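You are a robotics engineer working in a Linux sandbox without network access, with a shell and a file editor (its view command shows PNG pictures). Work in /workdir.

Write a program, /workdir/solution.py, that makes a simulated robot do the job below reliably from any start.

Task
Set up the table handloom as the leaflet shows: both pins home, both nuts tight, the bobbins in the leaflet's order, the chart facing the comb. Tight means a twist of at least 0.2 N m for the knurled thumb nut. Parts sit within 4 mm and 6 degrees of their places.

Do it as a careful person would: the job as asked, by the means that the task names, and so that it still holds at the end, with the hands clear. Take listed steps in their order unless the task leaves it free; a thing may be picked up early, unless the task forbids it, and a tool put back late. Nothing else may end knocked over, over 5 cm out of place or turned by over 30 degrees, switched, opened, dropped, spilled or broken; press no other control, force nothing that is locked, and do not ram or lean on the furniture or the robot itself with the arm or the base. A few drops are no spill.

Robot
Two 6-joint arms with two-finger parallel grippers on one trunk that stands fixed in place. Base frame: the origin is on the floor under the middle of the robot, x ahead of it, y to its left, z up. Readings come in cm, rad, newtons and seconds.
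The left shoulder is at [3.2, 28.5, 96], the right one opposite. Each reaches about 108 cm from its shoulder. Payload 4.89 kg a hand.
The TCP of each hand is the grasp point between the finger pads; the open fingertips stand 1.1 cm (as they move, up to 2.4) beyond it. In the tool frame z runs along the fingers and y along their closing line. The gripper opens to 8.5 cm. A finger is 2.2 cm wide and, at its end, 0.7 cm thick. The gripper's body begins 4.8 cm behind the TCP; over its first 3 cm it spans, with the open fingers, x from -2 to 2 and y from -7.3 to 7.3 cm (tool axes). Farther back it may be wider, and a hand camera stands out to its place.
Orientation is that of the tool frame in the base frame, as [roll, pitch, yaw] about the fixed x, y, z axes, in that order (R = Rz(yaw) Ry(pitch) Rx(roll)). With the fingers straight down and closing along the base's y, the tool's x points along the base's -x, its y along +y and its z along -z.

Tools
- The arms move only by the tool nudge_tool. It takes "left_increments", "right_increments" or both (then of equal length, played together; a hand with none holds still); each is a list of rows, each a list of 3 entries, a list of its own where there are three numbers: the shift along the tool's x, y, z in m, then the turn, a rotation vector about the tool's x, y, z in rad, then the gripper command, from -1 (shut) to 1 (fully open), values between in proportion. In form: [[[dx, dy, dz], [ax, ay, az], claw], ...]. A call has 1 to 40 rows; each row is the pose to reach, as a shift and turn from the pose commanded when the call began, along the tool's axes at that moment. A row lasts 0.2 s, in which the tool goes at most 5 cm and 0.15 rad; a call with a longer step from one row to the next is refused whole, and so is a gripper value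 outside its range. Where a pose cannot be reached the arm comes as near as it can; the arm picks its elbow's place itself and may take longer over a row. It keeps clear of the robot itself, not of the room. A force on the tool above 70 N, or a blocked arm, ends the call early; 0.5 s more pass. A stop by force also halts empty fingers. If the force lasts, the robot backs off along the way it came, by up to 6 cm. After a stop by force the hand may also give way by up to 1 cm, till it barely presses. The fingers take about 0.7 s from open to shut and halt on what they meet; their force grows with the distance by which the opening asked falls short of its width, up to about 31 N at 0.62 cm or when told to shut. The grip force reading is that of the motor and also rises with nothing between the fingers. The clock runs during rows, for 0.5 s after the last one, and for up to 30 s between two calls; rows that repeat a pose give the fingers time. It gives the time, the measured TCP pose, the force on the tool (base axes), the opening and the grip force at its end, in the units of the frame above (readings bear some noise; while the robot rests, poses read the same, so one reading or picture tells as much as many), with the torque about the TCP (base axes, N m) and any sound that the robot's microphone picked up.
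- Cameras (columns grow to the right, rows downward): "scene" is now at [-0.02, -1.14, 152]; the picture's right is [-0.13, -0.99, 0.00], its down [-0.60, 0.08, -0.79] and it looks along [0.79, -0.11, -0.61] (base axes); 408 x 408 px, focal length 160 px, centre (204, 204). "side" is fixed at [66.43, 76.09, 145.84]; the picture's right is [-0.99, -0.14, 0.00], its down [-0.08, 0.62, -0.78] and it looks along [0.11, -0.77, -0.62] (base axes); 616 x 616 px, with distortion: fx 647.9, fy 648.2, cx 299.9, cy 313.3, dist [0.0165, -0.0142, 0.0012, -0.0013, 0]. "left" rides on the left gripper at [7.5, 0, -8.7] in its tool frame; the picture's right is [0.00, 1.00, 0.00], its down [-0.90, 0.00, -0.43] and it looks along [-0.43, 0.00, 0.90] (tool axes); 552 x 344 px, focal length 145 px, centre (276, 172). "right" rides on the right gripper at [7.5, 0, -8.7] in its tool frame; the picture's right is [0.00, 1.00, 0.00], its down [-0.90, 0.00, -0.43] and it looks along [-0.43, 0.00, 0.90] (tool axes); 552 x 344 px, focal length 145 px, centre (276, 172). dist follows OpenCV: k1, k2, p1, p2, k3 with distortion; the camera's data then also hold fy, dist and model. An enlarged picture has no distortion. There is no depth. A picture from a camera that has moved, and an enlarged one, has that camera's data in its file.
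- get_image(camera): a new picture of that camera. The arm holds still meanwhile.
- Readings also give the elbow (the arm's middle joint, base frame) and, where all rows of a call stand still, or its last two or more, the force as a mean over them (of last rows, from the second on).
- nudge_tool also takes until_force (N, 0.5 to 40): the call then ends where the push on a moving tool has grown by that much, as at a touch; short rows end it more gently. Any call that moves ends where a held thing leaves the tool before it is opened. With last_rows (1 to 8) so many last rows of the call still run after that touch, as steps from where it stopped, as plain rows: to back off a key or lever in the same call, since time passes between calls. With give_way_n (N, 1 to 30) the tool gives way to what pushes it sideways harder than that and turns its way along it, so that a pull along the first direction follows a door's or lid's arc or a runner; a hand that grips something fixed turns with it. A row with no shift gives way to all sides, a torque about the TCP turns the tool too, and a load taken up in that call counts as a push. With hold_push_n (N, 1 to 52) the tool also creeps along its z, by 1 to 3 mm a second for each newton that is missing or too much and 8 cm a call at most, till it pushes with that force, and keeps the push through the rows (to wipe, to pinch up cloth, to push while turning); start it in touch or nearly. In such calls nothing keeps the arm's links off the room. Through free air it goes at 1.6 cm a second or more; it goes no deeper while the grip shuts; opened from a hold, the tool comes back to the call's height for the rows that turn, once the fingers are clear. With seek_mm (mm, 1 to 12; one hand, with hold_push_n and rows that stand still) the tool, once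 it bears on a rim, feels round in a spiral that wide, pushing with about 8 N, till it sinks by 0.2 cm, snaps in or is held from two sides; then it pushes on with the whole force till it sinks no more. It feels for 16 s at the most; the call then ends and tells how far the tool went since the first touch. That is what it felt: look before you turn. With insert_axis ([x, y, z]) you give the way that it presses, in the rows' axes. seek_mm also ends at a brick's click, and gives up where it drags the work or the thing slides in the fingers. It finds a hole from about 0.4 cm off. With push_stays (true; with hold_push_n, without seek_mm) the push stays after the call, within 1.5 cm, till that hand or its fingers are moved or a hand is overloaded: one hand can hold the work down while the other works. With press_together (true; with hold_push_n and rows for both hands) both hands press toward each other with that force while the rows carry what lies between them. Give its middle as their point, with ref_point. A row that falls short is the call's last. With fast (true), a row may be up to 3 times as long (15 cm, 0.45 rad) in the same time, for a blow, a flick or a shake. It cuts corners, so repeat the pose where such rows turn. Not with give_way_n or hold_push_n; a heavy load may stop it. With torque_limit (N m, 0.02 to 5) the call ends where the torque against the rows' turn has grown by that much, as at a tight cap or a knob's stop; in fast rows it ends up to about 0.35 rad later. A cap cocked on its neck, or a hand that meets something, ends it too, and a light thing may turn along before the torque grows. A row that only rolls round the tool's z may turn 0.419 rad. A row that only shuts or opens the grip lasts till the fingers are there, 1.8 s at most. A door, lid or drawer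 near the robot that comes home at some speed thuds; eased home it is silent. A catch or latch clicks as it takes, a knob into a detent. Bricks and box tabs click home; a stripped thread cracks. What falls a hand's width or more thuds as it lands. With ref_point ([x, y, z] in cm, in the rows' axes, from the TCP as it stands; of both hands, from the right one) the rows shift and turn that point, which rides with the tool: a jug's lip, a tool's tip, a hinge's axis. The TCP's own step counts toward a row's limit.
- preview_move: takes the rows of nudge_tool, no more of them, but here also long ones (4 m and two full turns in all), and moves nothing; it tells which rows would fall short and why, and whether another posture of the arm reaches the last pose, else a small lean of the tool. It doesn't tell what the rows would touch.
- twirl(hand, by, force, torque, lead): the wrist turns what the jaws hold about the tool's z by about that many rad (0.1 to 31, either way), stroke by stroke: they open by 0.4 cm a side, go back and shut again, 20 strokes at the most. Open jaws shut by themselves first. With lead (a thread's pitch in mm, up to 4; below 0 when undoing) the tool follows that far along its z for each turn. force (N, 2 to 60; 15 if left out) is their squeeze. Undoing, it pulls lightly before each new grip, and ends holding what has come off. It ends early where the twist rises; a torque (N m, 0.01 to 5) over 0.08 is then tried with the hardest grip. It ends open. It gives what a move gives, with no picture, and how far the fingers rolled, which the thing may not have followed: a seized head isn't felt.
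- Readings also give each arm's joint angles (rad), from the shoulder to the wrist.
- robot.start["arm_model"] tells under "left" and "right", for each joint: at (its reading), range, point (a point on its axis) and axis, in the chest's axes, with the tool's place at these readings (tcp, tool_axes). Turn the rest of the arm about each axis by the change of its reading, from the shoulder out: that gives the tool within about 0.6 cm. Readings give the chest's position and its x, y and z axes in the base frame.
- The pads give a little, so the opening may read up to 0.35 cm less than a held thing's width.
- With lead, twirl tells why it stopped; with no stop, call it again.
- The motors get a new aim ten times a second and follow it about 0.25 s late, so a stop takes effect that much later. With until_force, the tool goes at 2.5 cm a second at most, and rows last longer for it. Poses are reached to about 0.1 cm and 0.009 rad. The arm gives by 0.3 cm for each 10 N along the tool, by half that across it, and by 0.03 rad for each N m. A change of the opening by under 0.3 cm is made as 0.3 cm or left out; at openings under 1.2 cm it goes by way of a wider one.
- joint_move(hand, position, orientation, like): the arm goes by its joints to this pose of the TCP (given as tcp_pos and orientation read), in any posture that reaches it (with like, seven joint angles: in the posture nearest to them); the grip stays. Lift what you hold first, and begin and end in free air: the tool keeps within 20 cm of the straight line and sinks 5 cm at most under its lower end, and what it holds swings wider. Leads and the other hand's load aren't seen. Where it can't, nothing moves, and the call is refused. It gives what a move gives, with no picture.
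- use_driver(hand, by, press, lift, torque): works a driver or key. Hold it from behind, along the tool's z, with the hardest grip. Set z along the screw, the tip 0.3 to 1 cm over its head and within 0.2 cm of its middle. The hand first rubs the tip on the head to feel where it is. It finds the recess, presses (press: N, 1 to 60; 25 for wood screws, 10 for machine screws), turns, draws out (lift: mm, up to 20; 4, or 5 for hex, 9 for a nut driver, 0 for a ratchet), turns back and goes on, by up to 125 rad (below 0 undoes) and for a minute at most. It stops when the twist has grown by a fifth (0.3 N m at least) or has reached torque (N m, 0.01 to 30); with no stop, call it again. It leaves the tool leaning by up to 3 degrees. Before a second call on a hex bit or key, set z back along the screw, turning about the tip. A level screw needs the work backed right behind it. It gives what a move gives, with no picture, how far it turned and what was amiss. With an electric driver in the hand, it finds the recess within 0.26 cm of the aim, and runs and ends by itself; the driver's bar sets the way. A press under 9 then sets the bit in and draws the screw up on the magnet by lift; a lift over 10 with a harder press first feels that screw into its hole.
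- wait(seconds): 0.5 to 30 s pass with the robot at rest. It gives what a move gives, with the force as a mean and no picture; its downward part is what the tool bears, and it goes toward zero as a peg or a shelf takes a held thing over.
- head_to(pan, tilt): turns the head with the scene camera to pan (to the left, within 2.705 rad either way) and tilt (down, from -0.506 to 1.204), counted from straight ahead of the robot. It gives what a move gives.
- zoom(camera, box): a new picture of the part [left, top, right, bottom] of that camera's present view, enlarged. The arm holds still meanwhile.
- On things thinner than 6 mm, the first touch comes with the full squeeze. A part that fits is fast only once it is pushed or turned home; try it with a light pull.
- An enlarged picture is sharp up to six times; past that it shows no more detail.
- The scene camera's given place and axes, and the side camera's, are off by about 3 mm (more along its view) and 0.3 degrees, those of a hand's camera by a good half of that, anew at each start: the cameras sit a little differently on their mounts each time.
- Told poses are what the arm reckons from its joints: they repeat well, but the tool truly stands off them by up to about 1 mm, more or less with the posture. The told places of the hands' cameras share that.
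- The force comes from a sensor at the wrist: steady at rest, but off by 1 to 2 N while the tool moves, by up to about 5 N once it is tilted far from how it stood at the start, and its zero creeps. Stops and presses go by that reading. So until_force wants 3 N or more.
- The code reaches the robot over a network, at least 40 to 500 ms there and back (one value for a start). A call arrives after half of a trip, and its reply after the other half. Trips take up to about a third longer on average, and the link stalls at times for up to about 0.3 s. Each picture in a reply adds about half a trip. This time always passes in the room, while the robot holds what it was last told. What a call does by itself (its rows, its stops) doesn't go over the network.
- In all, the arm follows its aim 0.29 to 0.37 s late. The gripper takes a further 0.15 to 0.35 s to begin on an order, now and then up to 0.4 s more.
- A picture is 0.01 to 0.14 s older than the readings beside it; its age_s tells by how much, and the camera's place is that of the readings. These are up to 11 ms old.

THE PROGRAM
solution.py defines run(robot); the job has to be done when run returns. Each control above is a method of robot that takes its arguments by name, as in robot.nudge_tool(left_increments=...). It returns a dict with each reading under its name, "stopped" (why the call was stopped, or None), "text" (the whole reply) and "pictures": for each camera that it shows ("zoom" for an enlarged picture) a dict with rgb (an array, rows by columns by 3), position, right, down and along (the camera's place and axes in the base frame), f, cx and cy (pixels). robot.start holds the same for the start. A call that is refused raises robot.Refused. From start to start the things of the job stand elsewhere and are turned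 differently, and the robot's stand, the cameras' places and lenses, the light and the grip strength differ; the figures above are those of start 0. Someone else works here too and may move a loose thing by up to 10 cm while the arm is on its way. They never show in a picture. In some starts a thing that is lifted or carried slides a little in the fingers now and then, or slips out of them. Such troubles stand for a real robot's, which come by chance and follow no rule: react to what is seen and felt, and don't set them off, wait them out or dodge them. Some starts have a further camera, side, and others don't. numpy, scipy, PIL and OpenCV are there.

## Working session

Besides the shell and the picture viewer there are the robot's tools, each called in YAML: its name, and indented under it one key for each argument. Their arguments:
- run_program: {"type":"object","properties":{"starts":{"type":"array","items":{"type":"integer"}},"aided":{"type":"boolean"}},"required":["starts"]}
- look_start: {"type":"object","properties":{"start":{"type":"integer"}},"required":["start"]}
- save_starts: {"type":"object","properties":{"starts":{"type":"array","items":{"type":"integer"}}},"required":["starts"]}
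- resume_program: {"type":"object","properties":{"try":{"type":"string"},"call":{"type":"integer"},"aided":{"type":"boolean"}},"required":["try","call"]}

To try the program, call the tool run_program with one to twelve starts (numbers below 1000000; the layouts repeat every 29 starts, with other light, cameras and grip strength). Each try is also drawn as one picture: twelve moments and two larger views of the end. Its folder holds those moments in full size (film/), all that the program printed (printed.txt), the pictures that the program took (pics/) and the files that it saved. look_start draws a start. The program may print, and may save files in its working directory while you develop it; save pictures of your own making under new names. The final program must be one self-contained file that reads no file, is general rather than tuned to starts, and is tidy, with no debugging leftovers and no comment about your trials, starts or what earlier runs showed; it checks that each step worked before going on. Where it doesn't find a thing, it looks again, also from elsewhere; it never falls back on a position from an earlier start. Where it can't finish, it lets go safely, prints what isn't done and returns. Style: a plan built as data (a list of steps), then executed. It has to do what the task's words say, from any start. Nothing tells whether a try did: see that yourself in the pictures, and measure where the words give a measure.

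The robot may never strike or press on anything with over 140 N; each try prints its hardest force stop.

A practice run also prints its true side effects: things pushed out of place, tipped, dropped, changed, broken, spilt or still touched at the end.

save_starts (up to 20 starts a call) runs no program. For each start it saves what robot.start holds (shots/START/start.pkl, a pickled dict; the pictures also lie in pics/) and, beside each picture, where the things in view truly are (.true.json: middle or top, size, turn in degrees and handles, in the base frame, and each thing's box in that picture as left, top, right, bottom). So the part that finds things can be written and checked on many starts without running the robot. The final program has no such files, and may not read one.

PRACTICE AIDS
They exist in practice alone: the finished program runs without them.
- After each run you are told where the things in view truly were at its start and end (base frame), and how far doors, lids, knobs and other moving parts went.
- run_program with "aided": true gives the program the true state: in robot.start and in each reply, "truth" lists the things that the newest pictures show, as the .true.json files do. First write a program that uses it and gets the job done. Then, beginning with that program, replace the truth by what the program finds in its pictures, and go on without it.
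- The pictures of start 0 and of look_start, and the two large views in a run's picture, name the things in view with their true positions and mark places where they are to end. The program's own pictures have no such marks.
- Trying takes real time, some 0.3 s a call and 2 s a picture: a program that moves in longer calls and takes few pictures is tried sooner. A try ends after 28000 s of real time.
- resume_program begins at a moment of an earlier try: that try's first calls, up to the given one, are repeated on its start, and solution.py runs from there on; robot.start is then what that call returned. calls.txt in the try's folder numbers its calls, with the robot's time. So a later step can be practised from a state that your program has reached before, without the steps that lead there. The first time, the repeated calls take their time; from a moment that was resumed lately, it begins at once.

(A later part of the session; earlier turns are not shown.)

```bash
cd /workdir; cat src/e_bench.py src/f_survey.py
```

```text
# ---------------------------------------------------------------- the bench: what is where, and ways through it

TABLE_TOP = 74.0
OPENING, AMPLE = 1.4, 0.6
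BACK_OFF, LOOK_OFF = shift(z=-3), shift(-2.5, 0, -6)
EASY_AIM = tool_axes(lean=15)[:3, 2]
CUBE = np.array(list(itertools.product((-1, 1), repeat=3)))
ROOM_SHAPE = Shape(50).box((30, 160), (-110, 110), (-8, 0), False).box((106, 160), (-110, 110), (50, 90), False).finish()


def cheapest(options, surcharge):
    """Of (cost, option) pairs, the one whose cost and surcharge together are about the least."""
    best = (math.inf, None)
    for cost, option in sorted(options, key=lambda pair: pair[0]):
        if cost + 0.15 >= best[0]:
            break
        best = min(best, (cost + surcharge(option), option), key=lambda pair: pair[0])
    return best


def stride(start, end):
    distance, angle = gap_between(start, end)
    return math.hypot(distance, angle / 5)


def gates(arm, tool):
    """Poses above a tool pose, drawn back toward the shoulder, and leant or turned for a longer reach."""
    outward = unit((tool[:3, 3] - arm.root) * (1, 1, 0))
    axes = rigid(axes=tool[:3, :3])
    leanings = [axes, turn(np.cross(outward, Z), 20) @ axes, tool_axes(heading(outward), 25)]
    return [tool @ shift(z=-back) for back in (6, 14)] + [
        shift(*tool[:3, 3] + rise * Z - pull * outward) @ leaning
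        for rise, pull, leaning in itertools.product((5, 11, 18, 26), (0, 12), leanings)]


class Bench:
    """The two arms and everything that has been found on the table."""

    def __init__(self, robot):
        self.robot = robot
        self.arms = [Arm(robot, 'left', 1), Arm(robot, 'right', -1)]
        self.head = Camera(robot, 'scene', HEAD_CAMERA)
        self.surroundings = Body(shift(z=TABLE_TOP), shape=ROOM_SHAPE, name='table and shelf')
        self.things, self.lost, self.loom, self.wanted = [], [], {}, None

    @property
    def base(self):
        return self.loom['base']

    def all(self, kind):
        return [thing for thing in self.things if thing.kind is kind]

    def other(self, arm):
        return self.arms[arm is self.arms[0]]

    def holder(self, part):
        return next((arm for arm in self.arms if arm.load is part), None)

    def obstacles(self, arm, part=None):
        things = [self.surroundings] + [thing for thing in self.things if thing is not part]
        return [(thing.shape, thing.pose) for thing in things] + self.other(arm).limbs()

    @staticmethod
    def room(movers, obstacles, enough):
        for shape, pose in movers:
            back = inverse(pose)
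            for other, place in obstacles:
                enough = shape.room(other, back @ place, enough)
        return enough

    def route(self, arm, target, margin):
        """The shortest clear way to a tool pose through gates above both ends, or None.

        The room that is asked for grows to the margin with the distance from the ends."""
        ends, obstacles = [arm.pose, target], self.obstacles(arm, arm.load)

        def is_free(tool):
            load = [(arm.load.shape, tool @ arm.load.local)] if arm.load else []
            need = min(margin, 0.25 * min(gap_between(tool, end)[0] for end in ends) - 0.15)
            return self.room(arm.limbs(tool) + load, obstacles, need) >= need

        def is_clear(start, end):
            tools = [blend(start, end, share) for share in np.linspace(0, 1, 2 + int(stride(start, end) / 1.5))]
            postures = [arm.posture(tool) for tool in tools[1:]]
            return (all(postures) and all(abs(one.roll - two.roll) < 1 for one, two in itertools.pairwise(postures))
                    and all(map(is_free, tools[:0:-4])) and all(map(is_free, tools[1:])))

        nodes = ends + [gate for end in ends for gate in gates(arm, end) if arm.posture(gate) and is_free(gate)]
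        queue, routes = [(0.0, 0.0, 0, 0)], {}
        while queue and 1 not in routes:
            _, spent, node, before = heapq.heappop(queue)
            if node not in routes and (node == 0 or is_clear(nodes[before], nodes[node])):
                routes[node] = routes[before] + [nodes[node]] if node else []
                for onward in set(range(len(nodes))) - set(routes):
                    cost = spent + stride(nodes[node], nodes[onward]) + 3
                    heapq.heappush(queue, (cost + 1.5 * stride(nodes[onward], target), cost, onward, node))
        return routes.get(1)

    def travel(self, arm, target):
        route = self.route(arm, target, 1.8) or self.route(arm, target, 0.7)
        if not route:
            raise Trouble(f'the {arm.name} hand has no clear way')
        arm.move(route)
        if not arm.stopped and gap_between(arm.pose, target)[0] > 0.25:
            print('settle', arm.pose[:3, 3] - target[:3, 3])
            arm.move([target], pace=1.0)
        if gap_between(arm.pose, target)[0] > 0.6:
            raise Trouble(f'the {arm.name} hand did not arrive ({arm.stopped})')

    def lookout(self, arm):
        """Where an idle hand waits, with its camera on the loom."""
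        x, y = self.base.pose[:2, 3]
        return shift(x - 17, y + 40 * arm.side, TABLE_TOP + 32) @ turn(X, -30 * arm.side) @ tool_axes(lean=15)

    def park(self, arm):
        if gap_between(arm.pose, self.lookout(arm))[0] > 3:
            self.travel(arm, self.lookout(arm))

    def face(self, arm, point, yaw):
        """Brings the hand's camera over a point, as near as there is room."""
        outward = np.cross(point - arm.root, Z)
        for distance, lean in itertools.product((14, 20, 26, 34), (0, 15, 30)):
            tool = shift(*point) @ turn(outward, lean) @ tool_axes(yaw) @ shift(-LENS[0, 3], 0, -distance)
            posture = arm.posture(tool)
            if posture and posture.elbow > 0.5 and self.room(arm.limbs(tool), self.obstacles(arm), 3) >= 3:
                return self.travel(arm, tool)
        raise Trouble(f'the {arm.name} hand finds no place to look from')

    def limbs(self):
        return [limb for arm in self.arms for limb in arm.limbs()]

    def look(self, arm, regions):
        """Pictures of each region by the working hand's camera."""
        return [View(arm.camera.picture(region), arm.camera.mount, self.limbs()) for region in regions]

    def watch(self, arm, region):
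        """Pictures of a region by the idle hand's camera and the head's, with mounts that a fit may shift."""
        return [View(camera.picture(region), Body(camera.mount.pose, HAND_CAMERA), self.limbs())
                for camera in (self.other(arm).camera, self.head)]


def around(points, margin):
    return (np.reshape(points, (-1, 1, 3)) + margin * CUBE).reshape(-1, 3)


def extent(thing, margin):
    return around(carry(thing.pose, thing.shape.middle + CUBE * (thing.shape.high - thing.shape.middle)), margin)


class Stop:
    """A pose in which a part is taken or left, and the offsets by which it comes there."""

    def __init__(self, bench, part, pose, way=(3 * Z,), plumb=False, blockers=()):
        self.bench, self.part, self.pose, self.way = bench, part, pose, way
        self.plumb, self.blockers, self.known = plumb, list(blockers), {}
        self.poses = pose @ np.array(part.kind.twins)

    def awkwardness(self, grip):
        """For each way round that the part may lie, how far the tool is from hanging easily."""
        tools = self.poses @ grip.pose
        lean = np.arccos(np.clip(tools[:, :3, 2] @ EASY_AIM, -1, 1))
        return np.where(self.plumb & (tools[:, 2, 2] > -0.995), np.inf, (lean / 0.7) ** 2 + 0.4 * (1 + tools[:, 0, 0]))

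    def hindrance(self, arm, grip, pose):
        tool, opened = pose @ grip.pose, grip.width + OPENING
        stations = [(tool @ offset, opened, [(self.part.shape, pose)]) for offset in (np.eye(4), BACK_OFF, LOOK_OFF)]
        stations += [(shift(*offset) @ tool, grip.width, []) for offset in [0 * Z, *self.way]]
        postures = [arm.posture(station[0]) for station in stations]
        if not all(postures):
            return math.inf
        obstacles, room = self.bench.obstacles(arm, self.part)[:-3] + self.blockers, AMPLE
        for station, gap, part in stations:
            room = self.bench.room(arm.limbs(station, gap), obstacles + part, room)
            if room < 0.1:
                return math.inf
        return 2 * (AMPLE - room) + max(2 * max(0.8 - posture.elbow, 0) + 2 * max(abs(posture.sway) - 0.8, 0)
                                        + max(abs(posture.roll) - 2.2, 0) for posture in postures)

    def best(self, arm, grip):
        """The cost of this grip here, and the part's pose that goes with it."""
        key = (arm.name, grip.pose.tobytes())
            self.known[key] = cheapest(zip(self.awkwardness(grip), self.poses), lambda pose: self.hindrance(arm, grip, pose))


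def best_hold(holds, stops):
    """Of (arm, grip) pairs, the easiest one that serves at all these stops, or None."""
    def surcharge(hold):
        total = 0.0
        for stop in stops:
            total += stop.best(*hold)[0] - stop.awkwardness(hold[1]).min() if total < math.inf else 0
        return total

    return cheapest([(hold[1].cost + sum(stop.awkwardness(hold[1]).min() for stop in stops), hold) for hold in holds],
                    surcharge)[1]


# ---------------------------------------------------------------- finding the kit and reading the leaflet

FIXTURES = (BASE, HOLDER, RACK, LEAFLET)
PARTS = ((UPRIGHT, 2, HOLDER), (CHART, 1, HOLDER), (COMB, 1, HOLDER), (BOBBIN, 6, HOLDER), (PIN, 2, HOLDER),
         (NUT, 2, HOLDER), (RAIL, 1, RACK), (BEAM, 2, RACK), (ROD, 2, RACK))
TABLE_LOW, TABLE_HIGH = np.array([55, -65, TABLE_TOP]), np.array([126, 60, TABLE_TOP])
OVERLOOKS = ((78, 27, 0, 10), (70, 38, -25, 20), (82, 18, 20, 15))
COARSE, WIDE = (0.6, 0.3, 0.15, 0.08), (0.8, 0.5, 0.3, 0.15, 0.08, 0.06)
SURE = 0.45


def overview(bench, x, y, yaw, lean):
    """Pictures of the whole table from both hands, held high over it, and from the head."""
    for arm in bench.arms:
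        bench.travel(arm, shift(x, y * arm.side, TABLE_TOP + 36) @ tool_axes(yaw * arm.side, lean))
    shots = [(arm.camera, 3, [(x, y * arm.side, TABLE_TOP) for x in (56, 102) for y in (-12, 62)]) for arm in bench.arms]
    shots.append((bench.head, 4, [(x, y, TABLE_TOP + z) for x, z in ((62, 0), (120, 26)) for y in (-52, 48)]))
    return [View(camera.picture(region, zoom), camera.mount, bench.limbs()) for camera, zoom, region in shots]


def fitted(bench, kind, poses, spread, views):
    """Things of a kind fitted from these first guesses, the best borne out first."""
    things = [Body(pose, spread, kind.shape, kind.name, kind) for pose in poses]
    for thing in things:
        adjust([thing], [thing], views, bench.things, COARSE)
    return sorted(things, key=lambda thing: 0.06 * (thing.pose[2, 2] < 0.9) - thing.support)


def find_fixtures(bench, views):
    """Finds the base, the trays and the leaflet, which all face the robot, and sets the head's camera by them."""
    for kind in FIXTURES:
        if not bench.all(kind):
            poses = ways_to_lie(kind, kind.rests, range(-125, -54), 1.0)
            guesses = likely_poses(kind, poses, TABLE_LOW, TABLE_HIGH, 1.0, views, bench.things, 6)
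            bench.things += fitted(bench, kind, guesses, FLAT, views)[:1]
    fixtures = [thing for kind in FIXTURES for thing in bench.all(kind)]
    adjust([bench.head.mount] + [thing for thing in fixtures if thing not in bench.loom.values()],
           fixtures, views, bench.things, WIDE)
    bench.things = [thing for thing in bench.things if thing not in fixtures or thing.support > 0.3]
    for base in bench.all(BASE):
        bench.loom['base'] = base


def guesses_for(bench, kind, tray, count, views):
    """Batches of poses in which a missing part may be, the likeliest batch first."""
    up = PLATE_TOP * Z
    boxes = [(thing.middle - 14, thing.middle + 14, 0 * Z, up) for thing in bench.lost if thing.kind is kind]
    for tray in bench.all(tray):
        if tray.kind is HOLDER:
            yield [tray.pose @ shift(x, y, TRAY_FLOOR) for name, x, y in POCKETS if name == kind.name], ON_TABLE
            boxes.append((tray.middle - 16, tray.middle + 16, TRAY_FLOOR * Z, TRAY_FLOOR * Z))
        else:
            boxes.append((tray.middle - (16, 32, 0), tray.middle + (16, 20, 0), 0 * Z, TRAY_RIM * Z))
    step = 0.7 if kind.shape.reach > 10 else 0.45
    known = [thing for thing in bench.things if thing.kind not in (BASE, HOLDER, RACK)]
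    for low, high, foot, top in boxes + [(TABLE_LOW, TABLE_HIGH, 0 * Z, up)]:
        low, high = (np.clip(corner, TABLE_LOW, TABLE_HIGH) for corner in (low, high))
        poses = ways_to_lie(kind, kind.rests, range(360), step)
        yield likely_poses(kind, poses, low + foot, high + top, step, views, known, count + 6), ASTRAY if any(top - foot) else ON_TABLE


def stands_free(bench, part):
    others = [(thing.shape, thing.pose) for thing in bench.things if thing.kind not in (HOLDER, RACK)]
    return bench.room([(part.shape, part.pose)], others, 0) > -0.25


def hue(view, points, others):
    """The colour that a view shows at those of the points that nothing covers: two tints and a lightness."""
    points = points[view.uncovered(points, others)]
    if len(points) < 8:
        return np.full(3, np.nan)
    red, green, blue = np.log(np.median(view.sample(view.project(points)), axis=0))
    return np.array([red - green, green - blue, 0.4 * (red + green + blue) / 3])


def ring(radius):
    return [radius * carry(spin, X) for spin in spins(Z, 20)]


def turn_print_out(chart, views):
    """Turns the chart's model round if the pictures show its print on the other side."""
    def facing(view):
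        return unit(chart.middle - view.pose[:3, 3]) @ chart.pose[:3, 1]

    view = max(views, key=lambda each: abs(facing(each)))
    field = carry(chart.pose, [(x, 0, z) for x in np.arange(-2.5, 3, 0.5) for z in np.arange(3, 9, 0.5)])
    red, green, _ = np.log(view.sample(view.project(field)).T)
    if (np.std(red - green) > 0.1) != (facing(view) > 0):
        chart.put(chart.pose @ turn(Z, 180), ON_TABLE)


def find_parts(bench, views):
    for kind, count, tray in PARTS:
        batches = guesses_for(bench, kind, tray, count, views)
        while len(bench.all(kind)) < count and (batch := next(batches, None)):
            for part in fitted(bench, kind, *batch, views):
                if len(bench.all(kind)) < count and part.support > SURE and stands_free(bench, part):
                    if kind is CHART:
                        turn_print_out(part, views)
                    if kind is BOBBIN:
                        wool = carry(part.pose, [point + height * Z for point in ring(0.8) for height in (1.5, 2.5, 3.5)])
                        part.colour = np.nanmedian([hue(view, wool, bench.things) for view in views], axis=0)
                    bench.things.append(part)


def read_leaflet(bench):
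    """Reads the colours of the six bobbins, from left to right, off the leaflet's view from above."""
    leaflet, = bench.all(LEAFLET)
    panel = around(carry(leaflet.pose, [on_plan(14 * a, 8 * b) for a, b in SQUARE]), 0.8)
    others, readings = [thing for thing in bench.things if thing is not leaflet], []
    for camera in [arm.camera for arm in bench.arms] + [bench.head]:
        view, copy = View(camera.picture(panel), camera.mount, bench.limbs()), Body(leaflet.pose, STANDING, leaflet.shape)
        adjust([copy], [copy], [view], others, COARSE)
        dots = [carry(copy.pose, [on_plan(peg + x, y) for x, y, _ in ring(0.85)]) for peg in PEG_XS]
        reading = np.array([hue(view, dot, others) for dot in dots])
        if copy.support > SURE and np.isfinite(reading).all():
            readings.append(reading)
    if readings:
        bench.wanted = np.median(readings, axis=0)


def bobbin_for(bench, peg):
    """The bobbin whose colour the leaflet shows on this peg."""
    bobbins = bench.all(BOBBIN)
    seen = np.array([bobbin.colour for bobbin in bobbins])
    unlike = (seen - seen.mean(0)) - (bench.wanted - bench.wanted.mean(0))[:, None]
    return dict(zip(*linear_sum_assignment((unlike ** 2).sum(2)))).get(peg)


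def calibrate(bench, views):
    """Finds how the hands' cameras sit on their mounts, by looking at the base with the hands turned both ways."""
    views = list(views)
    for arm in bench.arms:
        bench.park(bench.other(arm))
        for yaw in (-70, 70):
            bench.face(arm, bench.base.middle, yaw)
            views += bench.look(arm, [extent(bench.base, 0.5)])
    seen = [thing for thing in bench.things if thing.kind not in (HOLDER, RACK, LEAFLET)]
    adjust(seen + [bench.head.mount] + [arm.camera.mount for arm in bench.arms], seen, views, bench.things,
           (0.3, 0.2, 0.15, 0.08, 0.06, 0.04))
    bench.base.put(bench.base.pose, STANDING)


def missing(bench):
    counts = [(kind, 1) for kind in (BASE, LEAFLET)] + [(kind, count) for kind, count, _ in PARTS]
    return [kind.name for kind, count in counts if len(bench.all(kind)) < count]


def take_stock(bench):
    """Looks over the table, from one place after another, till nothing is missing."""
    for overlook in OVERLOOKS:
        views = overview(bench, *overlook)
        find_fixtures(bench, views)
        find_parts(bench, views)
        if bench.wanted is None and bench.all(LEAFLET):
            read_leaflet(bench)
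        if not missing(bench) and bench.wanted is not None:
            break
    bench.lost = []
    return views
```

```bash
cd /workdir; cat src/g_steps.py dev/debug.py dev/base.py dev/build.py dev/collect2.py dev/dry.py dev/fake.py dev/stub0.py
```

```text
# ---------------------------------------------------------------- the loom's seats

Seat = namedtuple('Seat', 'name kind marks way')
SIDES = {'left': -POST_X, 'right': POST_X}


def on_uprights(y, z):
    return [(f'{side} upright', (0, y, z)) for side in SIDES]


def from_above(depth):
    return [(0, 0, depth + 1.6), (0, 0, depth + 0.3)]


def over_hook(side):
    return [(0, 2.2 * side, 3.0), (0, 0.6 * side, 2.2), (0, 0.25 * side, 1.7), (0, 0.05 * side, 0.6)]


def seat_pose(bench, seat):
    """Where the part belongs, by the places of the parts that bear it."""
    marks = np.array([carry(bench.loom[host].pose, point) for host, point in seat.marks])
    axes = rigid(axes=bench.base.pose[:3, :3])
    if len(marks) > 1:
        axes = swing(axes[:3, 0], marks[1] - marks[0]) @ axes
    return shift(*marks.mean(0)) @ axes


def seat_stop(bench, seat, part):
    way = carry(rigid(axes=bench.base.pose[:3, :3]), seat.way)
    return Stop(bench, part, seat_pose(bench, seat), way, plumb=seat.kind is NUT)


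# ---------------------------------------------------------------- taking and leaving parts

def pick(bench, arm, grip, source):
    part = source.part
    twin = inverse(part.pose) @ source.best(arm, grip)[1]
    bench.park(bench.other(arm))
    bench.travel(arm, part.pose @ twin @ grip.pose @ LOOK_OFF)
    arm.set_gap(grip.width + OPENING)
    part.put(part.pose, ON_TABLE)
    adjust([part], [part], bench.look(arm, [extent(part, 1.5)]), bench.things)
    tool = part.pose @ twin @ grip.pose
    arm.move([tool @ BACK_OFF])
    arm.move([tool], pace=0.5, until_force=5)
    if gap_between(arm.pose, tool)[0] > 0.3:
        raise Trouble(f'the fingers met something on the way to the {part.name}')
    miss = to_twist(inverse(arm.pose) @ tool) * (1, 0, 1, 0, 1, 0)
    arm.set_gap(0)
    if abs(arm.gap - grip.width) > 0.35:
        raise Trouble(f'the fingers missed the {part.name}')
    part.put(arm.pose @ from_twist(miss) @ inverse(grip.pose), IN_HAND, arm.hand, carry(grip.pose, 1.5 * Z))
    arm.load = part
    arm.move([shift(*offset) @ arm.pose for offset in source.way[::-1]], pace=1.0)


def sight_seat(bench, arm, seat, part, regions):
    """Fits the part and the parts that bear it to new pictures from both hands."""
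    hosts = [bench.loom[host] for host, _ in seat.marks]
    free = list(dict.fromkeys([bench.base, part] + hosts))
    watched = bench.watch(arm, np.vstack(regions + [extent(part, 1), extent(bench.base, 0)]))
    adjust(free + [view.mount for view in watched], list(dict.fromkeys(free + list(bench.loom.values()))),
           bench.look(arm, regions) + watched, bench.things)


def line_up(bench, arm, seat, twin):
    """Brings the held part over its seat and gives the tool pose in which it is home."""
    part = arm.load

    def home():
        return seat_pose(bench, seat) @ twin @ inverse(part.local)

    hover = shift(*seat_stop(bench, seat, part).way[0])
    bench.travel(arm, hover @ home())
    for _ in range(3):
        marks = [carry(bench.loom[host].pose, point) for host, point in seat.marks]
        sight_seat(bench, arm, seat, part, [around([mark, carry(hover, mark)], 2.5) for mark in marks])
        distance, angle = gap_between(arm.pose, hover @ home())
        if distance < 0.35 and angle < 1.5:
            break
        arm.move([shift(z=0.5) @ hover @ home(), hover @ home()], pace=1.0)
    return home()


def let_go(bench, arm):
    arm.set_gap(arm.gap + OPENING)
    arm.load = None
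    arm.move([arm.pose @ BACK_OFF, arm.pose @ LOOK_OFF], pace=1.5)


def install(bench, seat):
    spare = [thing for thing in bench.things if thing.kind is seat.kind and thing not in bench.loom.values()]
    part = min(spare, key=lambda thing: np.linalg.norm(thing.middle - seat_pose(bench, seat)[:3, 3]))
    source, goal = Stop(bench, part, part.pose), seat_stop(bench, seat, part)
    hold = best_hold([(arm, grip) for arm in bench.arms for grip in part.kind.grips], [source, goal])
    if not hold:
        raise Trouble(f'no grip takes the {seat.name} to its seat')
    arm, grip = hold
    twin = inverse(goal.pose) @ goal.best(arm, grip)[1]
    pick(bench, arm, grip, source)
    home = line_up(bench, arm, seat, twin)
    way = [shift(*offset) @ home for offset in goal.way]
    inward = -unit(goal.way[-1])
    arm.move(way[1:] + [shift(*0.12 * inward) @ home], pace=0.5, until_force=5)
    short = (home[:3, 3] - arm.pose[:3, 3]) @ inward
    print('short', short)
    if short > 0.25:
        raise Trouble(f'the {seat.name} did not go in')
    part.put(seat_pose(bench, seat), ON_LOOM, bench.base, np.zeros(3))
    bench.loom[seat.name] = part
    let_go(bench, arm)
    sight_seat(bench, arm, seat, part, [extent(part, 2)])
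    print('misplaced', misplacement(part.kind, part.pose, seat_pose(bench, seat)))


SEATS = [
    *(Seat(f'{side} upright', UPRIGHT, [('base', (x, 0, PLATE_TOP))], from_above(SOCKET_TOP - PLATE_TOP)) for side, x in SIDES.items()),
    *(Seat(f'{side} pin', PIN, [('base', (x, -SOCKET_FACE, PIN_Z))], [(0, -PIN_SHANK - 1.2, 0), (0, -PIN_SHANK - 0.3, 0)]) for side, x in SIDES.items()),
    Seat('comb', COMB, [('base', (0, COMB_Y, PLATE_TOP))], from_above(SLOT_TOP - PLATE_TOP)),
    Seat('chart', CHART, [('base', (0, CHART_Y, PLATE_TOP))], from_above(SLOT_TOP - PLATE_TOP)),
    Seat('lower beam', BEAM, on_uprights(-HOOK_Y, HOOK_SEATS[0] + 0.5), [(0, -2.8, 4.2), (0, -2.0, 3.0), (0, -0.8, 2.2), (0, -0.25, 1.8), (0, -0.05, 0.6)]),
    Seat('front rod', ROD, on_uprights(-HOOK_Y, HOOK_SEATS[1] + 0.5), [(0, -2.6, 2.6), (0, -0.8, 2.1), (0, -0.25, 1.7), (0, -0.05, 0.6)]),
    Seat('back rod', ROD, on_uprights(HOOK_Y, HOOK_SEATS[1] + 0.5), over_hook(1)),
    Seat('upper beam', BEAM, on_uprights(-HOOK_Y, HOOK_SEATS[2] + 0.5), over_hook(-1)),
    Seat('head rail', RAIL, on_uprights(0, POST_LENGTH), from_above(STUD_LENGTH)),
]


# ==== DEV ONLY
import os, pickle, time, traceback
np.set_printoptions(precision=2, suppress=True, linewidth=200)
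def show(T): return f'{np.round(T[:3,3],2)}{np.round(Rotation.from_matrix(T[:3,:3]).as_euler("xyz",degrees=True),1)}'
_count = [0]
def overlay(view, sightings, up=1.0):
    im = cv2.resize(np.clip(view.tone**2-6,0,255), None, fx=up, fy=up, interpolation=cv2.INTER_CUBIC); im = (255*(np.clip(im,0,255)/255.)**0.7).astype(np.uint8)
    for s in sightings:
        if s.view is view:
            for p, n, w in zip(view.project(carry(s.thing.pose, s.points)), s.normals, s.misses()[1]):
                q = (p+0.5)*up-0.5; t = n[::-1]*(1,-1)*1.2
                cv2.line(im, tuple(((q-t)*16).astype(int)), tuple(((q+t)*16).astype(int)), (0,255,0) if w > .4 else (255,0,255), 1, cv2.LINE_AA, 4)
    return im
_adjust = adjust
QUIET = [0]
def adjust(free, seen, views, others, *a, **k):
    before = [b.pose.copy() for b in free]
    r = _adjust(free, seen, views, others, *a, **k)
    if QUIET[0]: return r
    _count[0] += 1
    print(f'  fit{_count[0]}', '; '.join(f'{b.name or "cam"} {b.support:.2f} d{carry(b.pose,b.pivot)-carry(p,b.pivot)}{np.degrees(to_twist(b.pose@inverse(p))[3:]).round(1)}' for b, p in zip(free, before)))
    if not os.environ.get('NOPIC'):
        ims = [overlay(v, r) for v in views[:6]]; h = max(i.shape[0] for i in ims)
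        cv2.imwrite(f'fit{_count[0]:03d}.jpg', np.hstack([np.pad(i, ((0,h-i.shape[0]),(0,3),(0,0))) for i in ims])[..., ::-1], [cv2.IMWRITE_JPEG_QUALITY, 85])
    return r
_move = Arm.move
def _logged(self, waypoints, *a, **k):
    r = _move(self, waypoints, *a, **k); T = waypoints[-1]
    if k.get('until_force') or k.get('hold_push_n') or k.get('torque_limit') or self.stopped or VERBOSE:
        print(f'  t{r["time_s"]} {self.name} -> {show(T)} err{self.pose[:3,3]-T[:3,3]} F{self.force} M{self.torque} gap{self.gap} {self.stopped or ""}')
    return r
Arm.move = _logged
VERBOSE = False
class Counted:
    def __init__(self, robot):
        self.robot, self.start, self.n = robot, dict(robot.start), 0
        if 'left' not in (self.start.get('pictures') or {}) or 'scene' not in self.start['pictures']:
            self.start['pictures'] = {c: robot.get_image(camera=c)['pictures'][c] for c in ('left', 'right', 'scene')}; self.n = 3
    def __getattr__(self, name):
        f = getattr(self.robot, name)
        if name == 'Refused': return f
        def call(**k):
            self.n += 1; r = f(**k)
            for line in r.get('text', '').split('\n'):
                if 'sound' in line.lower() or 'heard' in line.lower(): print('  SOUND', line[:200])
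            return r
        return call
def why(bench, arm, tool):
    names = ['room'] + [t.name for t in bench.things if t is not arm.load] + ['ohand', 'owrist', 'ofore']
    load = [(arm.load.shape, tool @ arm.load.local)] if arm.load else []
    out = []
    for mn, m in zip(['hand', 'wrist', 'fore', 'load'], arm.limbs(tool) + load):
        for n, o in zip(names, bench.obstacles(arm, arm.load)):
            r = Bench.room([m], [o], 1.8)
            if r < 1.8: out.append(f'{mn}/{n} {r:.2f}')
    p = arm.posture(tool)
    print('   at', show(tool), np.array(p[:4]) if p else None, out)
_route = Bench.route
def _r(self, arm, target, m):
    r = _route(self, arm, target, m)
    if r is None: why(self, arm, arm.pose); why(self, arm, target)
    elif VERBOSE: print('  route', [p[:3,3].round() for p in r])
    return r
Bench.route = _r
BENCH = [None]; PICS = [0]
_binit = Bench.__init__
def _bi(self, robot): _binit(self, robot); BENCH[0] = self
Bench.__init__ = _bi
_vinit = View.__init__
def _vi(self, picture, *a):
    _vinit(self, picture, *a); self.key = (np.round(picture['position'], 2).tolist(), round(float(picture['f']), 1), round(float(picture['cx']), 1), round(float(picture['cy']), 1))
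View.__init__ = _vi
KINDS = {k.name: k for k in globals().copy().values() if isinstance(k, Kind)}
def dump_body(bench, t):
    ref = lambda a: None if a is None else next((arm.name for arm in bench.arms if arm.hand is a), None) or bench.things.index(a)
    return dict(name=t.name, kind=t.kind and t.kind.name, local=t.local, prior=t.prior, anchor=ref(t.anchor), spread=t.spread, pivot=t.pivot,
                extra={k: v for k, v in vars(t).items() if k not in ('name', 'kind', 'local', 'prior', 'anchor', 'spread', 'pivot', 'shape')})
def snapshot(bench):
    return dict(head=bench.head.mount.pose, things=[dump_body(bench, t) for t in bench.things], loom={k: bench.things.index(t) for k, t in bench.loom.items()},
                arms=[dict(pose=a.pose, gap=a.gap, claw=a.claw, mount=a.camera.mount.pose, load=a.load and bench.things.index(a.load)) for a in bench.arms],
                extra={k: v for k, v in vars(bench).items() if k in ('wanted',)})
def other_shape(name):
    return KINDS[name].shape
def restore(bench, s, poses=False):
    bench.things = [Body(np.eye(4), ASTRAY, KINDS[d['kind']].shape if d['kind'] else other_shape(d['name']), d['name'], KINDS.get(d['kind'])) for d in s['things']]
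    for t, d in zip(bench.things, s['things']):
        t.local, t.prior, t.spread, t.pivot = d['local'], d['prior'], d['spread'], d['pivot']; vars(t).update(d['extra'])
        a = d['anchor']; t.anchor = None if a is None else bench.arms[a == 'right'].hand if isinstance(a, str) else bench.things[a]
    bench.loom = {k: bench.things[i] for k, i in s['loom'].items()}; vars(bench).update(s['extra'])
    bench.head.mount.put(s.get('head', bench.head.mount.pose), HEAD_CAMERA)
    for a, d in zip(bench.arms, s['arms']):
        a.claw = d['claw']; a.camera.mount.put(d['mount'], HAND_CAMERA); a.load = None if d['load'] is None else bench.things[d['load']]
        if poses: a.hand.local, a.gap = d['pose'], d['gap']
_adjust2 = adjust
def adjust(free, seen, views, others, *a, **k):
    bench = BENCH[0]
    if not QUIET[0] and bench and all(t in bench.things for t in seen) and not os.environ.get('NOPIC'):
        s = snapshot(bench); s.update(free=[bench.things.index(t) for t in free if t in bench.things], seen=[bench.things.index(t) for t in seen],
            views=[(v.key, v.mount.pose, v.mount in free) for v in views])
        pickle.dump(s, open(f'fit{_count[0]+1:03d}.pkl', 'wb'))
    return _adjust2(free, seen, views, others, *a, **k)
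import sys,glob,os
sys.path.insert(0,'/workdir/dev')
for _f in sorted(glob.glob('/workdir/src/*.py'))+['/workdir/dev/debug.py']: exec(compile(open(_f).read(),_f,'exec'),globals())
from geo import hcat,vcat,save,ortho
def small(a,s): return cv2.resize(a,None,fx=s,fy=s,interpolation=cv2.INTER_AREA)
class Replay:
    def __init__(s,f): s.start,s.log=pickle.load(open(f,'rb')); s.i=0
    def __getattr__(s,name):
        def call(**k):
            n,_,r=s.log[s.i]; s.i+=1; assert n==name,(n,name,s.i)
            return dict(r,pictures={c:dict(p,rgb=cv2.imdecode(p['rgb'],-1)) for c,p in r['pictures'].items()})
        return call
def logged_views(run):
    """bench restored from state.pkl, and the views of the log (tiles joined)"""
    rp=Replay(f'/workdir/runs/{run}/log.pkl'); bench=Bench(rp); restore(bench,pickle.load(open(f'/workdir/runs/{run}/state.pkl','rb')))
    cams={c.name:c for c in [a.camera for a in bench.arms]+[bench.head]}; groups=[]
    for n,k,r in rp.log:
        if n=='nudge_tool':
            for a in bench.arms: a.read(r)
            groups.append(None)
        if n=='zoom':
            p=dict(r['pictures']['zoom']); p['rgb']=cv2.imdecode(p['rgb'],-1)
            if groups[-1] and groups[-1][0]==k['camera'] and abs(groups[-1][1][0]['f']-p['f'])<1: groups[-1][1].append(p)
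            else: groups.append((k['camera'],[p],bench.limbs()))
    views=[]
    for cam,tiles,limbs in filter(None,groups):
        cols=sum(abs(t['cy']-tiles[0]['cy'])<5 for t in tiles)
        rgb=joined([joined([t['rgb'] for t in tiles[i:i+cols]],1) for i in range(0,len(tiles),cols)],0)
        views.append(View(dict(tiles[0],rgb=rgb),cams[cam].mount,limbs)); views[-1].name=cam
    return bench,views,rp.start.get('truth')
def errors(bench,truth):
    out=[]
    for t in truth:
        c=np.array(t['centre']); b=min((b for b in bench.things if b.kind not in(HOLDER,RACK)),key=lambda b:np.linalg.norm(b.middle-c)); out.append((b.name,b.middle-c))
    return out
import re,json
def layouts():
    out={}
    for blk in open('/workdir/dev/summ.txt').read().split('== ')[1:]:
        L=blk.strip().split('\n'); s=int(L[0].split()[0]); items=[]
        for l in L[1:]:
            m=re.match(r'\s*(.*?) (\[.*?\]) (\[.*?\]) (\S+) (\S+) ',l+' ')
            items.append((m[1],np.array(json.loads(m[2])),float(m[4]),float(m[5])))
        if s<29: out[s]=items
    return out
def frames(items):
    g=lambda n:[i for i in items if n in i[0]]
    b=g('base')[0]; B=shift(*b[1][:2],74)@turn(Z,b[2])
    c,e=g('cream')[0][1],g('green')[0][1]; L=shift(*((c+e)/2)[:2],74)@turn(Z,heading(e-c))
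    return B,L
# build.py [extra files...] [-r state.pkl]
import sys,glob,base64
args=sys.argv[1:]; tail=''
if '-r' in args:
    i=args.index('-r'); tail=f"\nimport base64\nRESUME=pickle.loads(base64.b64decode({base64.b64encode(open(args[i+1],'rb').read())!r}))\n"; del args[i:i+2]
open('/workdir/solution.py','w').write(''.join(open(f).read() for f in sorted(glob.glob('/workdir/src/*.py'))+args)+tail)

class Recorder(Counted):
    def __init__(self, robot): super().__init__(robot); self.log=[]
    def __getattr__(self, name):
        f=super().__getattr__(name)
        if name=='Refused': return f
        def call(**k):
            r=f(**k); q={a:b for a,b in r.items() if a not in('text','truth')}
            q['pictures']={c:dict(p,rgb=cv2.imencode('.png',np.asarray(p['rgb']))[1]) for c,p in (r.get('pictures') or {}).items()}
            self.log.append((name,k,q)); return r
        return call
def report(bench):
    print(' '.join(f'{t.name[:4]}{t.support:.2f}' for t in bench.things), 'missing', missing(bench))
    if bench.wanted is not None and bench.all(BOBBIN): print('order y', [round(bench.all(BOBBIN)[bobbin_for(bench,k)].middle[1]) for k in range(6)])
def run(robot):
    robot=Recorder(robot); QUIET[0]=1
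    bench=Bench(robot)
    try:
        views=take_stock(bench); report(bench)
        calibrate(bench,views)
    except Exception: traceback.print_exc(file=__import__('sys').stdout)
    pickle.dump((robot.start,robot.log),open('log.pkl','wb')); pickle.dump(snapshot(bench),open('state.pkl','wb')); print('cpu',round(time.process_time()))
import sys,glob
sys.path.insert(0,'/workdir/dev')
for _f in sorted(glob.glob('/workdir/src/*.py'))+['/workdir/dev/debug.py','/workdir/dev/stub0.py']: exec(compile(open(_f).read(),_f,'exec'),globals())
from fake import Fake
os.chdir('/tmp')
Bench.look=lambda *a,**k:[type('V',(),{'mount':None})]
adjust=lambda *a,**k:None
VERBOSE=len(sys.argv)>1
run(Fake(0))
# kinematic dry run without pictures
import numpy as np,pickle
from scipy.spatial.transform import Rotation
class Fake:
    def __init__(s,start): s.start=pickle.load(open(f'/workdir/shots/{start}/start.pkl','rb')); s.r=dict(s.start); s.r['stopped']=None; s.r['text']=''; s.width=0
    def nudge_tool(s,**k):
        for h in('left','right'):
            rows=k.get(h+'_increments')
            if not rows: continue
            assert len(rows)<=40
            p=np.zeros(3);q=Rotation.identity()
            for d,a,g in rows:
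                assert np.linalg.norm(np.array(d)-p)<=.05 and (Rotation.from_rotvec(a)*q.inv()).magnitude()<=.15
                p=np.array(d);q=Rotation.from_rotvec(a)
            R=Rotation.from_euler('xyz',s.r[h+'_orientation'])
            s.r[h+'_tcp_pos']=np.array(s.r[h+'_tcp_pos'])+100*R.apply(p); s.r[h+'_orientation']=(R*q).as_euler('xyz')
            old=s.r[h+'_finger_gap']; key=h+'g'
            if g>-1: s.r[h+'_finger_gap']=(g+1)*4.25
            elif s.r.get(key,1)>-1: s.r[h+'_finger_gap']=old-1.4
            s.r[key]=g; s.r['time_s']=round(s.r['time_s']+.2*len(rows)+.7,1)
        return dict(s.r)

def seed0(bench):
    L=shift(73.9,23.19,74)@turn(Z,-94.85); R=shift(80.58,-38.885,74)@turn(Z,4.85-90)
    def add(kind,pose): bench.things.append(Body(pose,ON_TABLE,kind.shape,kind.name,kind))
    base=Body(shift(80.55,-7,74)@turn(Z,-90),STANDING,base_shape(),'base'); bench.loom['base']=base
    bench.things+=[base,Body(L,ON_TABLE,holder_tray_shape(),'tray'),Body(R,ON_TABLE,rack_tray_shape(),'rack')]
    for x in(4.5,-8.5): add(UPRIGHT,L@shift(x,16.23,.6))
    for x in(8.5,-5): add(PIN,L@shift(x,-6.3,1.4)@turn(Z,90))
    add(COMB,L@shift(7.5,7.73,.6)); add(CHART,L@shift(-6.03,7.73,.6))
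    for x in(-2.03,10.5): add(NUT,L@shift(x,13.74,.6))
    for x in(-11,-6.6,-2.2,2.2,6.6,11): add(BOBBIN,L@shift(x,0,.6))
    add(RAIL,shift(85.15,-28.66,75.6)@turn(Z,1.2)); add(BEAM,shift(80.15,-33.9,76.7)@turn(Z,4.85)); add(BEAM,shift(80.57,-38.885,76.7)@turn(Z,4.85))
    add(ROD,shift(80.94,-43.37,76.1)@turn(Z,4.85)); add(ROD,shift(88.6,-49.2,75.9)@turn(Z,-159))
    bench.things.append(Body(shift(98.1,-15.8,74.8)@turn(Z,-11.4)@turn(Y,30),shape=Shape(2).box((0,1),(0,42),(0,30)).finish(),name='leaflet'))
    bench.arms[0].camera.mount.put(shift(-.024,-.115,.064)@turn(X,-.33)@turn(Z,.06),HAND_CAMERA)
    bench.arms[1].camera.mount.put(shift(.03,0,-.05)@turn(X,.19)@turn(Y,-.04)@turn(Z,-.04),HAND_CAMERA)
RESUME=None
def run(robot):
    robot=Counted(robot)
    bench=Bench(robot); seed0(bench)
    if RESUME: restore(bench,RESUME)
    bench.base.put(bench.base.pose,STANDING)
    for a in bench.arms*(not RESUME): bench.park(a)
    if not RESUME: v=View(bench.head.picture(around([80,-5,78],35)),bench.head.mount,bench.limbs()); adjust([bench.head.mount],bench.things[:-1],[v],bench.things,(0.8,0.5,0.3,0.15,0.08,0.04))
    try:
        for seat in SEATS:
            if seat.name in bench.loom: continue
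            print('==',seat.name,'call',robot.n,round(time.process_time()))
            pickle.dump(snapshot(bench),open(f'state_{robot.n}.pkl','wb'))
            install(bench,seat)
    except Trouble as e: print('TROUBLE',e)
    pickle.dump(snapshot(bench),open(f'state_{robot.n}.pkl','wb')); print('end call',robot.n)
```

View /workdir/start0/pics/000_side.png

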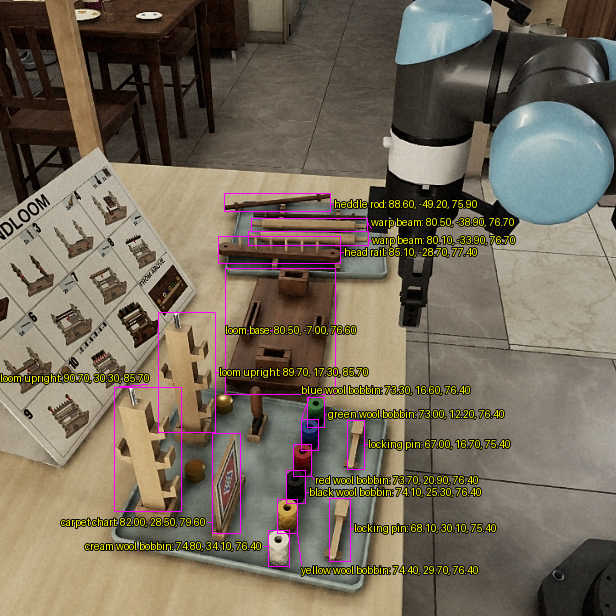

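```bash
cd /workdir; cat dev/exp2.py; tail -n 32 runs/014_start0/printed.txt | cut -c1-230; ls runs shots | head -70 | tr '\n' ' '; cat dev/s2.py
```

```text
def run(robot):
    robot=Counted(robot); bench=Bench(robot); restore(bench,RESUME)
    arm=bench.arms[0]; home=RESUME['home']; arm.claw=-1
    top=around(home[:3,3]-1.5*Z,2.5)
    print('home',show(home),'now',show(arm.pose))
    def say(r):
        print(r['time_s'],'above',round(arm.pose[2,3]-home[2,3],2),show(arm.pose),arm.force,arm.torque,arm.gap,[l for l in r['text'].split('\n') if not l.startswith(('left_','right_','chest','head','time','truth'))])
    r=arm.read(robot.twirl(hand=arm.name,by=1.0,lead=1.0,torque=0.3)); say(r)
    tight=0
    for k in range(26):
        arm.claw=2*3.8/WIDEST-1
        arm.move([shift(z=max(0.6-0.032*k,0.1))@home@turn(Z,-57)])
        r=arm.read(robot.twirl(hand=arm.name,by=2.0,lead=1.0,torque=0.3)); say(r)
        if k%4==3 or r.get('stopped'): bench.other(arm).camera.picture(top)
        tight+=bool(r.get('stopped')) or r['fingers rolled']<1.8
        if tight>=3: break
    print('call',robot.n)
home [ 80.5    3.47 100.11][-179.8   -0.9  -89.9] now [ 80.48   3.46 100.73][180.  -1. -90.]
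437.9 above 0.61 [ 80.44   3.51 100.72][-179.    -0.6 -147. ] [-1.   -0.56  0.07] [ 0.06 -0.13  0.  ] 4.13 ['fingers rolled: 0.995', 'strokes: 1']
451.8 above 0.57 [ 80.48   3.5  100.68][-179.3    0.2 -147.8] [-1.03  0.27 -0.4 ] [-0.06 -0.14  0.  ] 4.08 ['fingers rolled: 2.007', 'strokes: 2']
465.9 above 0.52 [ 80.46   3.54 100.63][-179.1   -0.7 -147.4] [-0.88  0.03  0.32] [ 0.06 -0.16  0.  ] 4.13 ['fingers rolled: 2.007', 'strokes: 2']
479.9 above 0.53 [ 80.52   3.55 100.64][-179.3   -0.1 -147.2] [-0.82 -0.27  0.23] [ 0.08 -0.13 -0.01] 3.97 ['fingers rolled: 2.007', 'strokes: 2']
493.9 above 0.46 [ 80.51   3.59 100.57][-179.    -0.5 -147.7] [-1.33 -0.33  0.44] [ 0.06 -0.18  0.  ] 4.08 ['fingers rolled: 2.007', 'strokes: 2']
508.5 above 0.43 [ 80.47   3.55 100.54][-179.2   -0.4 -147.5] [-1.09 -0.46  0.15] [ 0.05 -0.18 -0.02] 4.08 ['fingers rolled: 2.007', 'strokes: 2']
522.5 above 0.5 [ 80.51   3.54 100.61][-179.    -0.5 -147.5] [-0.58  0.22  0.44] [-0.04 -0.1   0.  ] 4.08 ['fingers rolled: 2.007', 'strokes: 2']
536.4 above 0.31 [ 80.55   3.47 100.42][-179.2   -0.1 -147.6] [-1.13 -0.34 -0.15] [ 0.07 -0.13 -0.01] 4.08 ['fingers rolled: 2.007', 'strokes: 2']
550.3 above 0.35 [ 80.55   3.54 100.46][-179.4   -0.4 -147.6] [-0.88 -0.28 -0.25] [ 0.03 -0.11  0.  ] 4.05 ['fingers rolled: 2.007', 'strokes: 2']
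564.7 above 0.31 [ 80.47   3.54 100.42][-178.9   -0.1 -147.6] [-0.27  0.03 -0.11] [0.02 0.02 0.  ] 4.08 ['fingers rolled: 2.007', 'strokes: 2']
578.6 above 0.35 [ 80.49   3.49 100.46][-179.1   -0.5 -147.4] [-0.85 -0.42 -0.8 ] [ 0.06 -0.03 -0.02] 4.05 ['fingers rolled: 2.007', 'strokes: 2']
593.2 above 0.22 [ 80.47   3.54 100.33][-179.1   -0.3 -147.2] [-0.91 -0.62  0.22] [ 0.14 -0.09  0.  ] 4.13 ['fingers rolled: 2.007', 'strokes: 2']
607.1 above 0.25 [ 80.46   3.54 100.36][-178.9   -0.4 -147.7] [-0.8  -0.17 -0.07] [ 0.06 -0.03  0.  ] 4.08 ['fingers rolled: 2.007', 'strokes: 2']
622.1 above 0.19 [ 80.55   3.46 100.3 ][-179.3   -0.7 -147.6] [-0.72 -0.21  0.64] [ 0.07 -0.08  0.  ] 4.13 ['fingers rolled: 2.007', 'strokes: 2']
636.1 above 0.16 [ 80.47   3.46 100.27][-179.2    0.  -147.4] [-1.4  -0.19  0.34] [ 0.07 -0.18  0.  ] 4.05 ['fingers rolled: 2.007', 'strokes: 2']
650.4 above 0.15 [ 80.41   3.61 100.26][-179.1   -0.5 -147.5] [-1.1  -0.23  0.14] [ 0.07 -0.14  0.  ] 4.08 ['fingers rolled: 2.007', 'strokes: 2']
664.3 above 0.11 [ 80.5    3.52 100.22][-179.3   -0.2 -147.5] [-0.87 -0.52  0.57] [ 0.08 -0.09  0.  ] 4.05 ['fingers rolled: 2.007', 'strokes: 2']
679.1 above 0.05 [ 80.49   3.6  100.16][-179.1   -0.4 -147.6] [-1.21 -0.42  1.12] [ 0.04 -0.17  0.02] 4.08 ['fingers rolled: 2.007', 'strokes: 2']
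693.4 above 0.02 [ 80.39   3.41 100.13][-178.8   -0.3 -147.6] [-0.96 -0.13  0.18] [ 0.   -0.12  0.01] 4.08 ['fingers rolled: 2.007', 'strokes: 2']
713.5 above 0.1 [ 80.5    3.5  100.21][179.6  -0.4 -66.9] [-1.06 -0.14  0.18] [ 0.03 -0.15  0.01] 4.05 ['fingers rolled: 0.768', 'strokes: 2', 'stopped: the twist at the wrist rose to the torque asked for']
729.3 above 0.11 [ 80.48   3.5  100.22][179.5  -0.4 -39.2] [-0.44 -0.47  0.35] [ 0.09 -0.04 -0.01] 4.0 ['fingers rolled: 0.017', 'strokes: 2', 'stopped: the twist at the wrist rose to the torque asked for']
743.8 above 0.13 [ 80.49   3.48 100.24][179.4  -0.7 -39. ] [-0.71 -0.13 -0.49] [ 0.03 -0.07  0.01] 4.0 ['fingers rolled: 0.017', 'strokes: 2', 'stopped: the twist at the wrist rose to the torque asked for']
call 53
runs: 003_start0 004_start0 005_start0 006_start0 007_start0 008_start0 009_start0 010_start0 011_start0 012_start0 013_start0 014_start0 015_start116 015_start117 015_start118 015_start119 016_start0 016_start20 016_start26 016_start7  shots: 0 1 10 11 12 13 14 15 16 17 18 19 2 20 21 22 23 24 25 26 27 28 29 3 30 31 4 5 58 6 7 8 87 9 exec(open('/workdir/dev/base.py').read()); exec(open('/workdir/dev/collect2.py').read())
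from fake import Fake
QUIET[0]=1
d=pickle.load(open(sys.argv[1],'rb')); f=Fake(0); f.start=d['start']; bench=Bench(f)
for a in bench.arms: a.hand.local=d[a.name+' pose']
views=[View(dict(d[k],rgb=np.float32(d[k]['rgb'])),c.mount,bench.limbs()) for k,c in zip(('left','right','scene'),[a.camera for a in bench.arms]+[bench.head])]
find_fixtures(bench,views); print(time.process_time()); find_parts(bench,views); print(time.process_time())
for t in bench.things: print(t.name,round(t.support,2),show(t.pose),t.colour if t.colour is not None else '')
```

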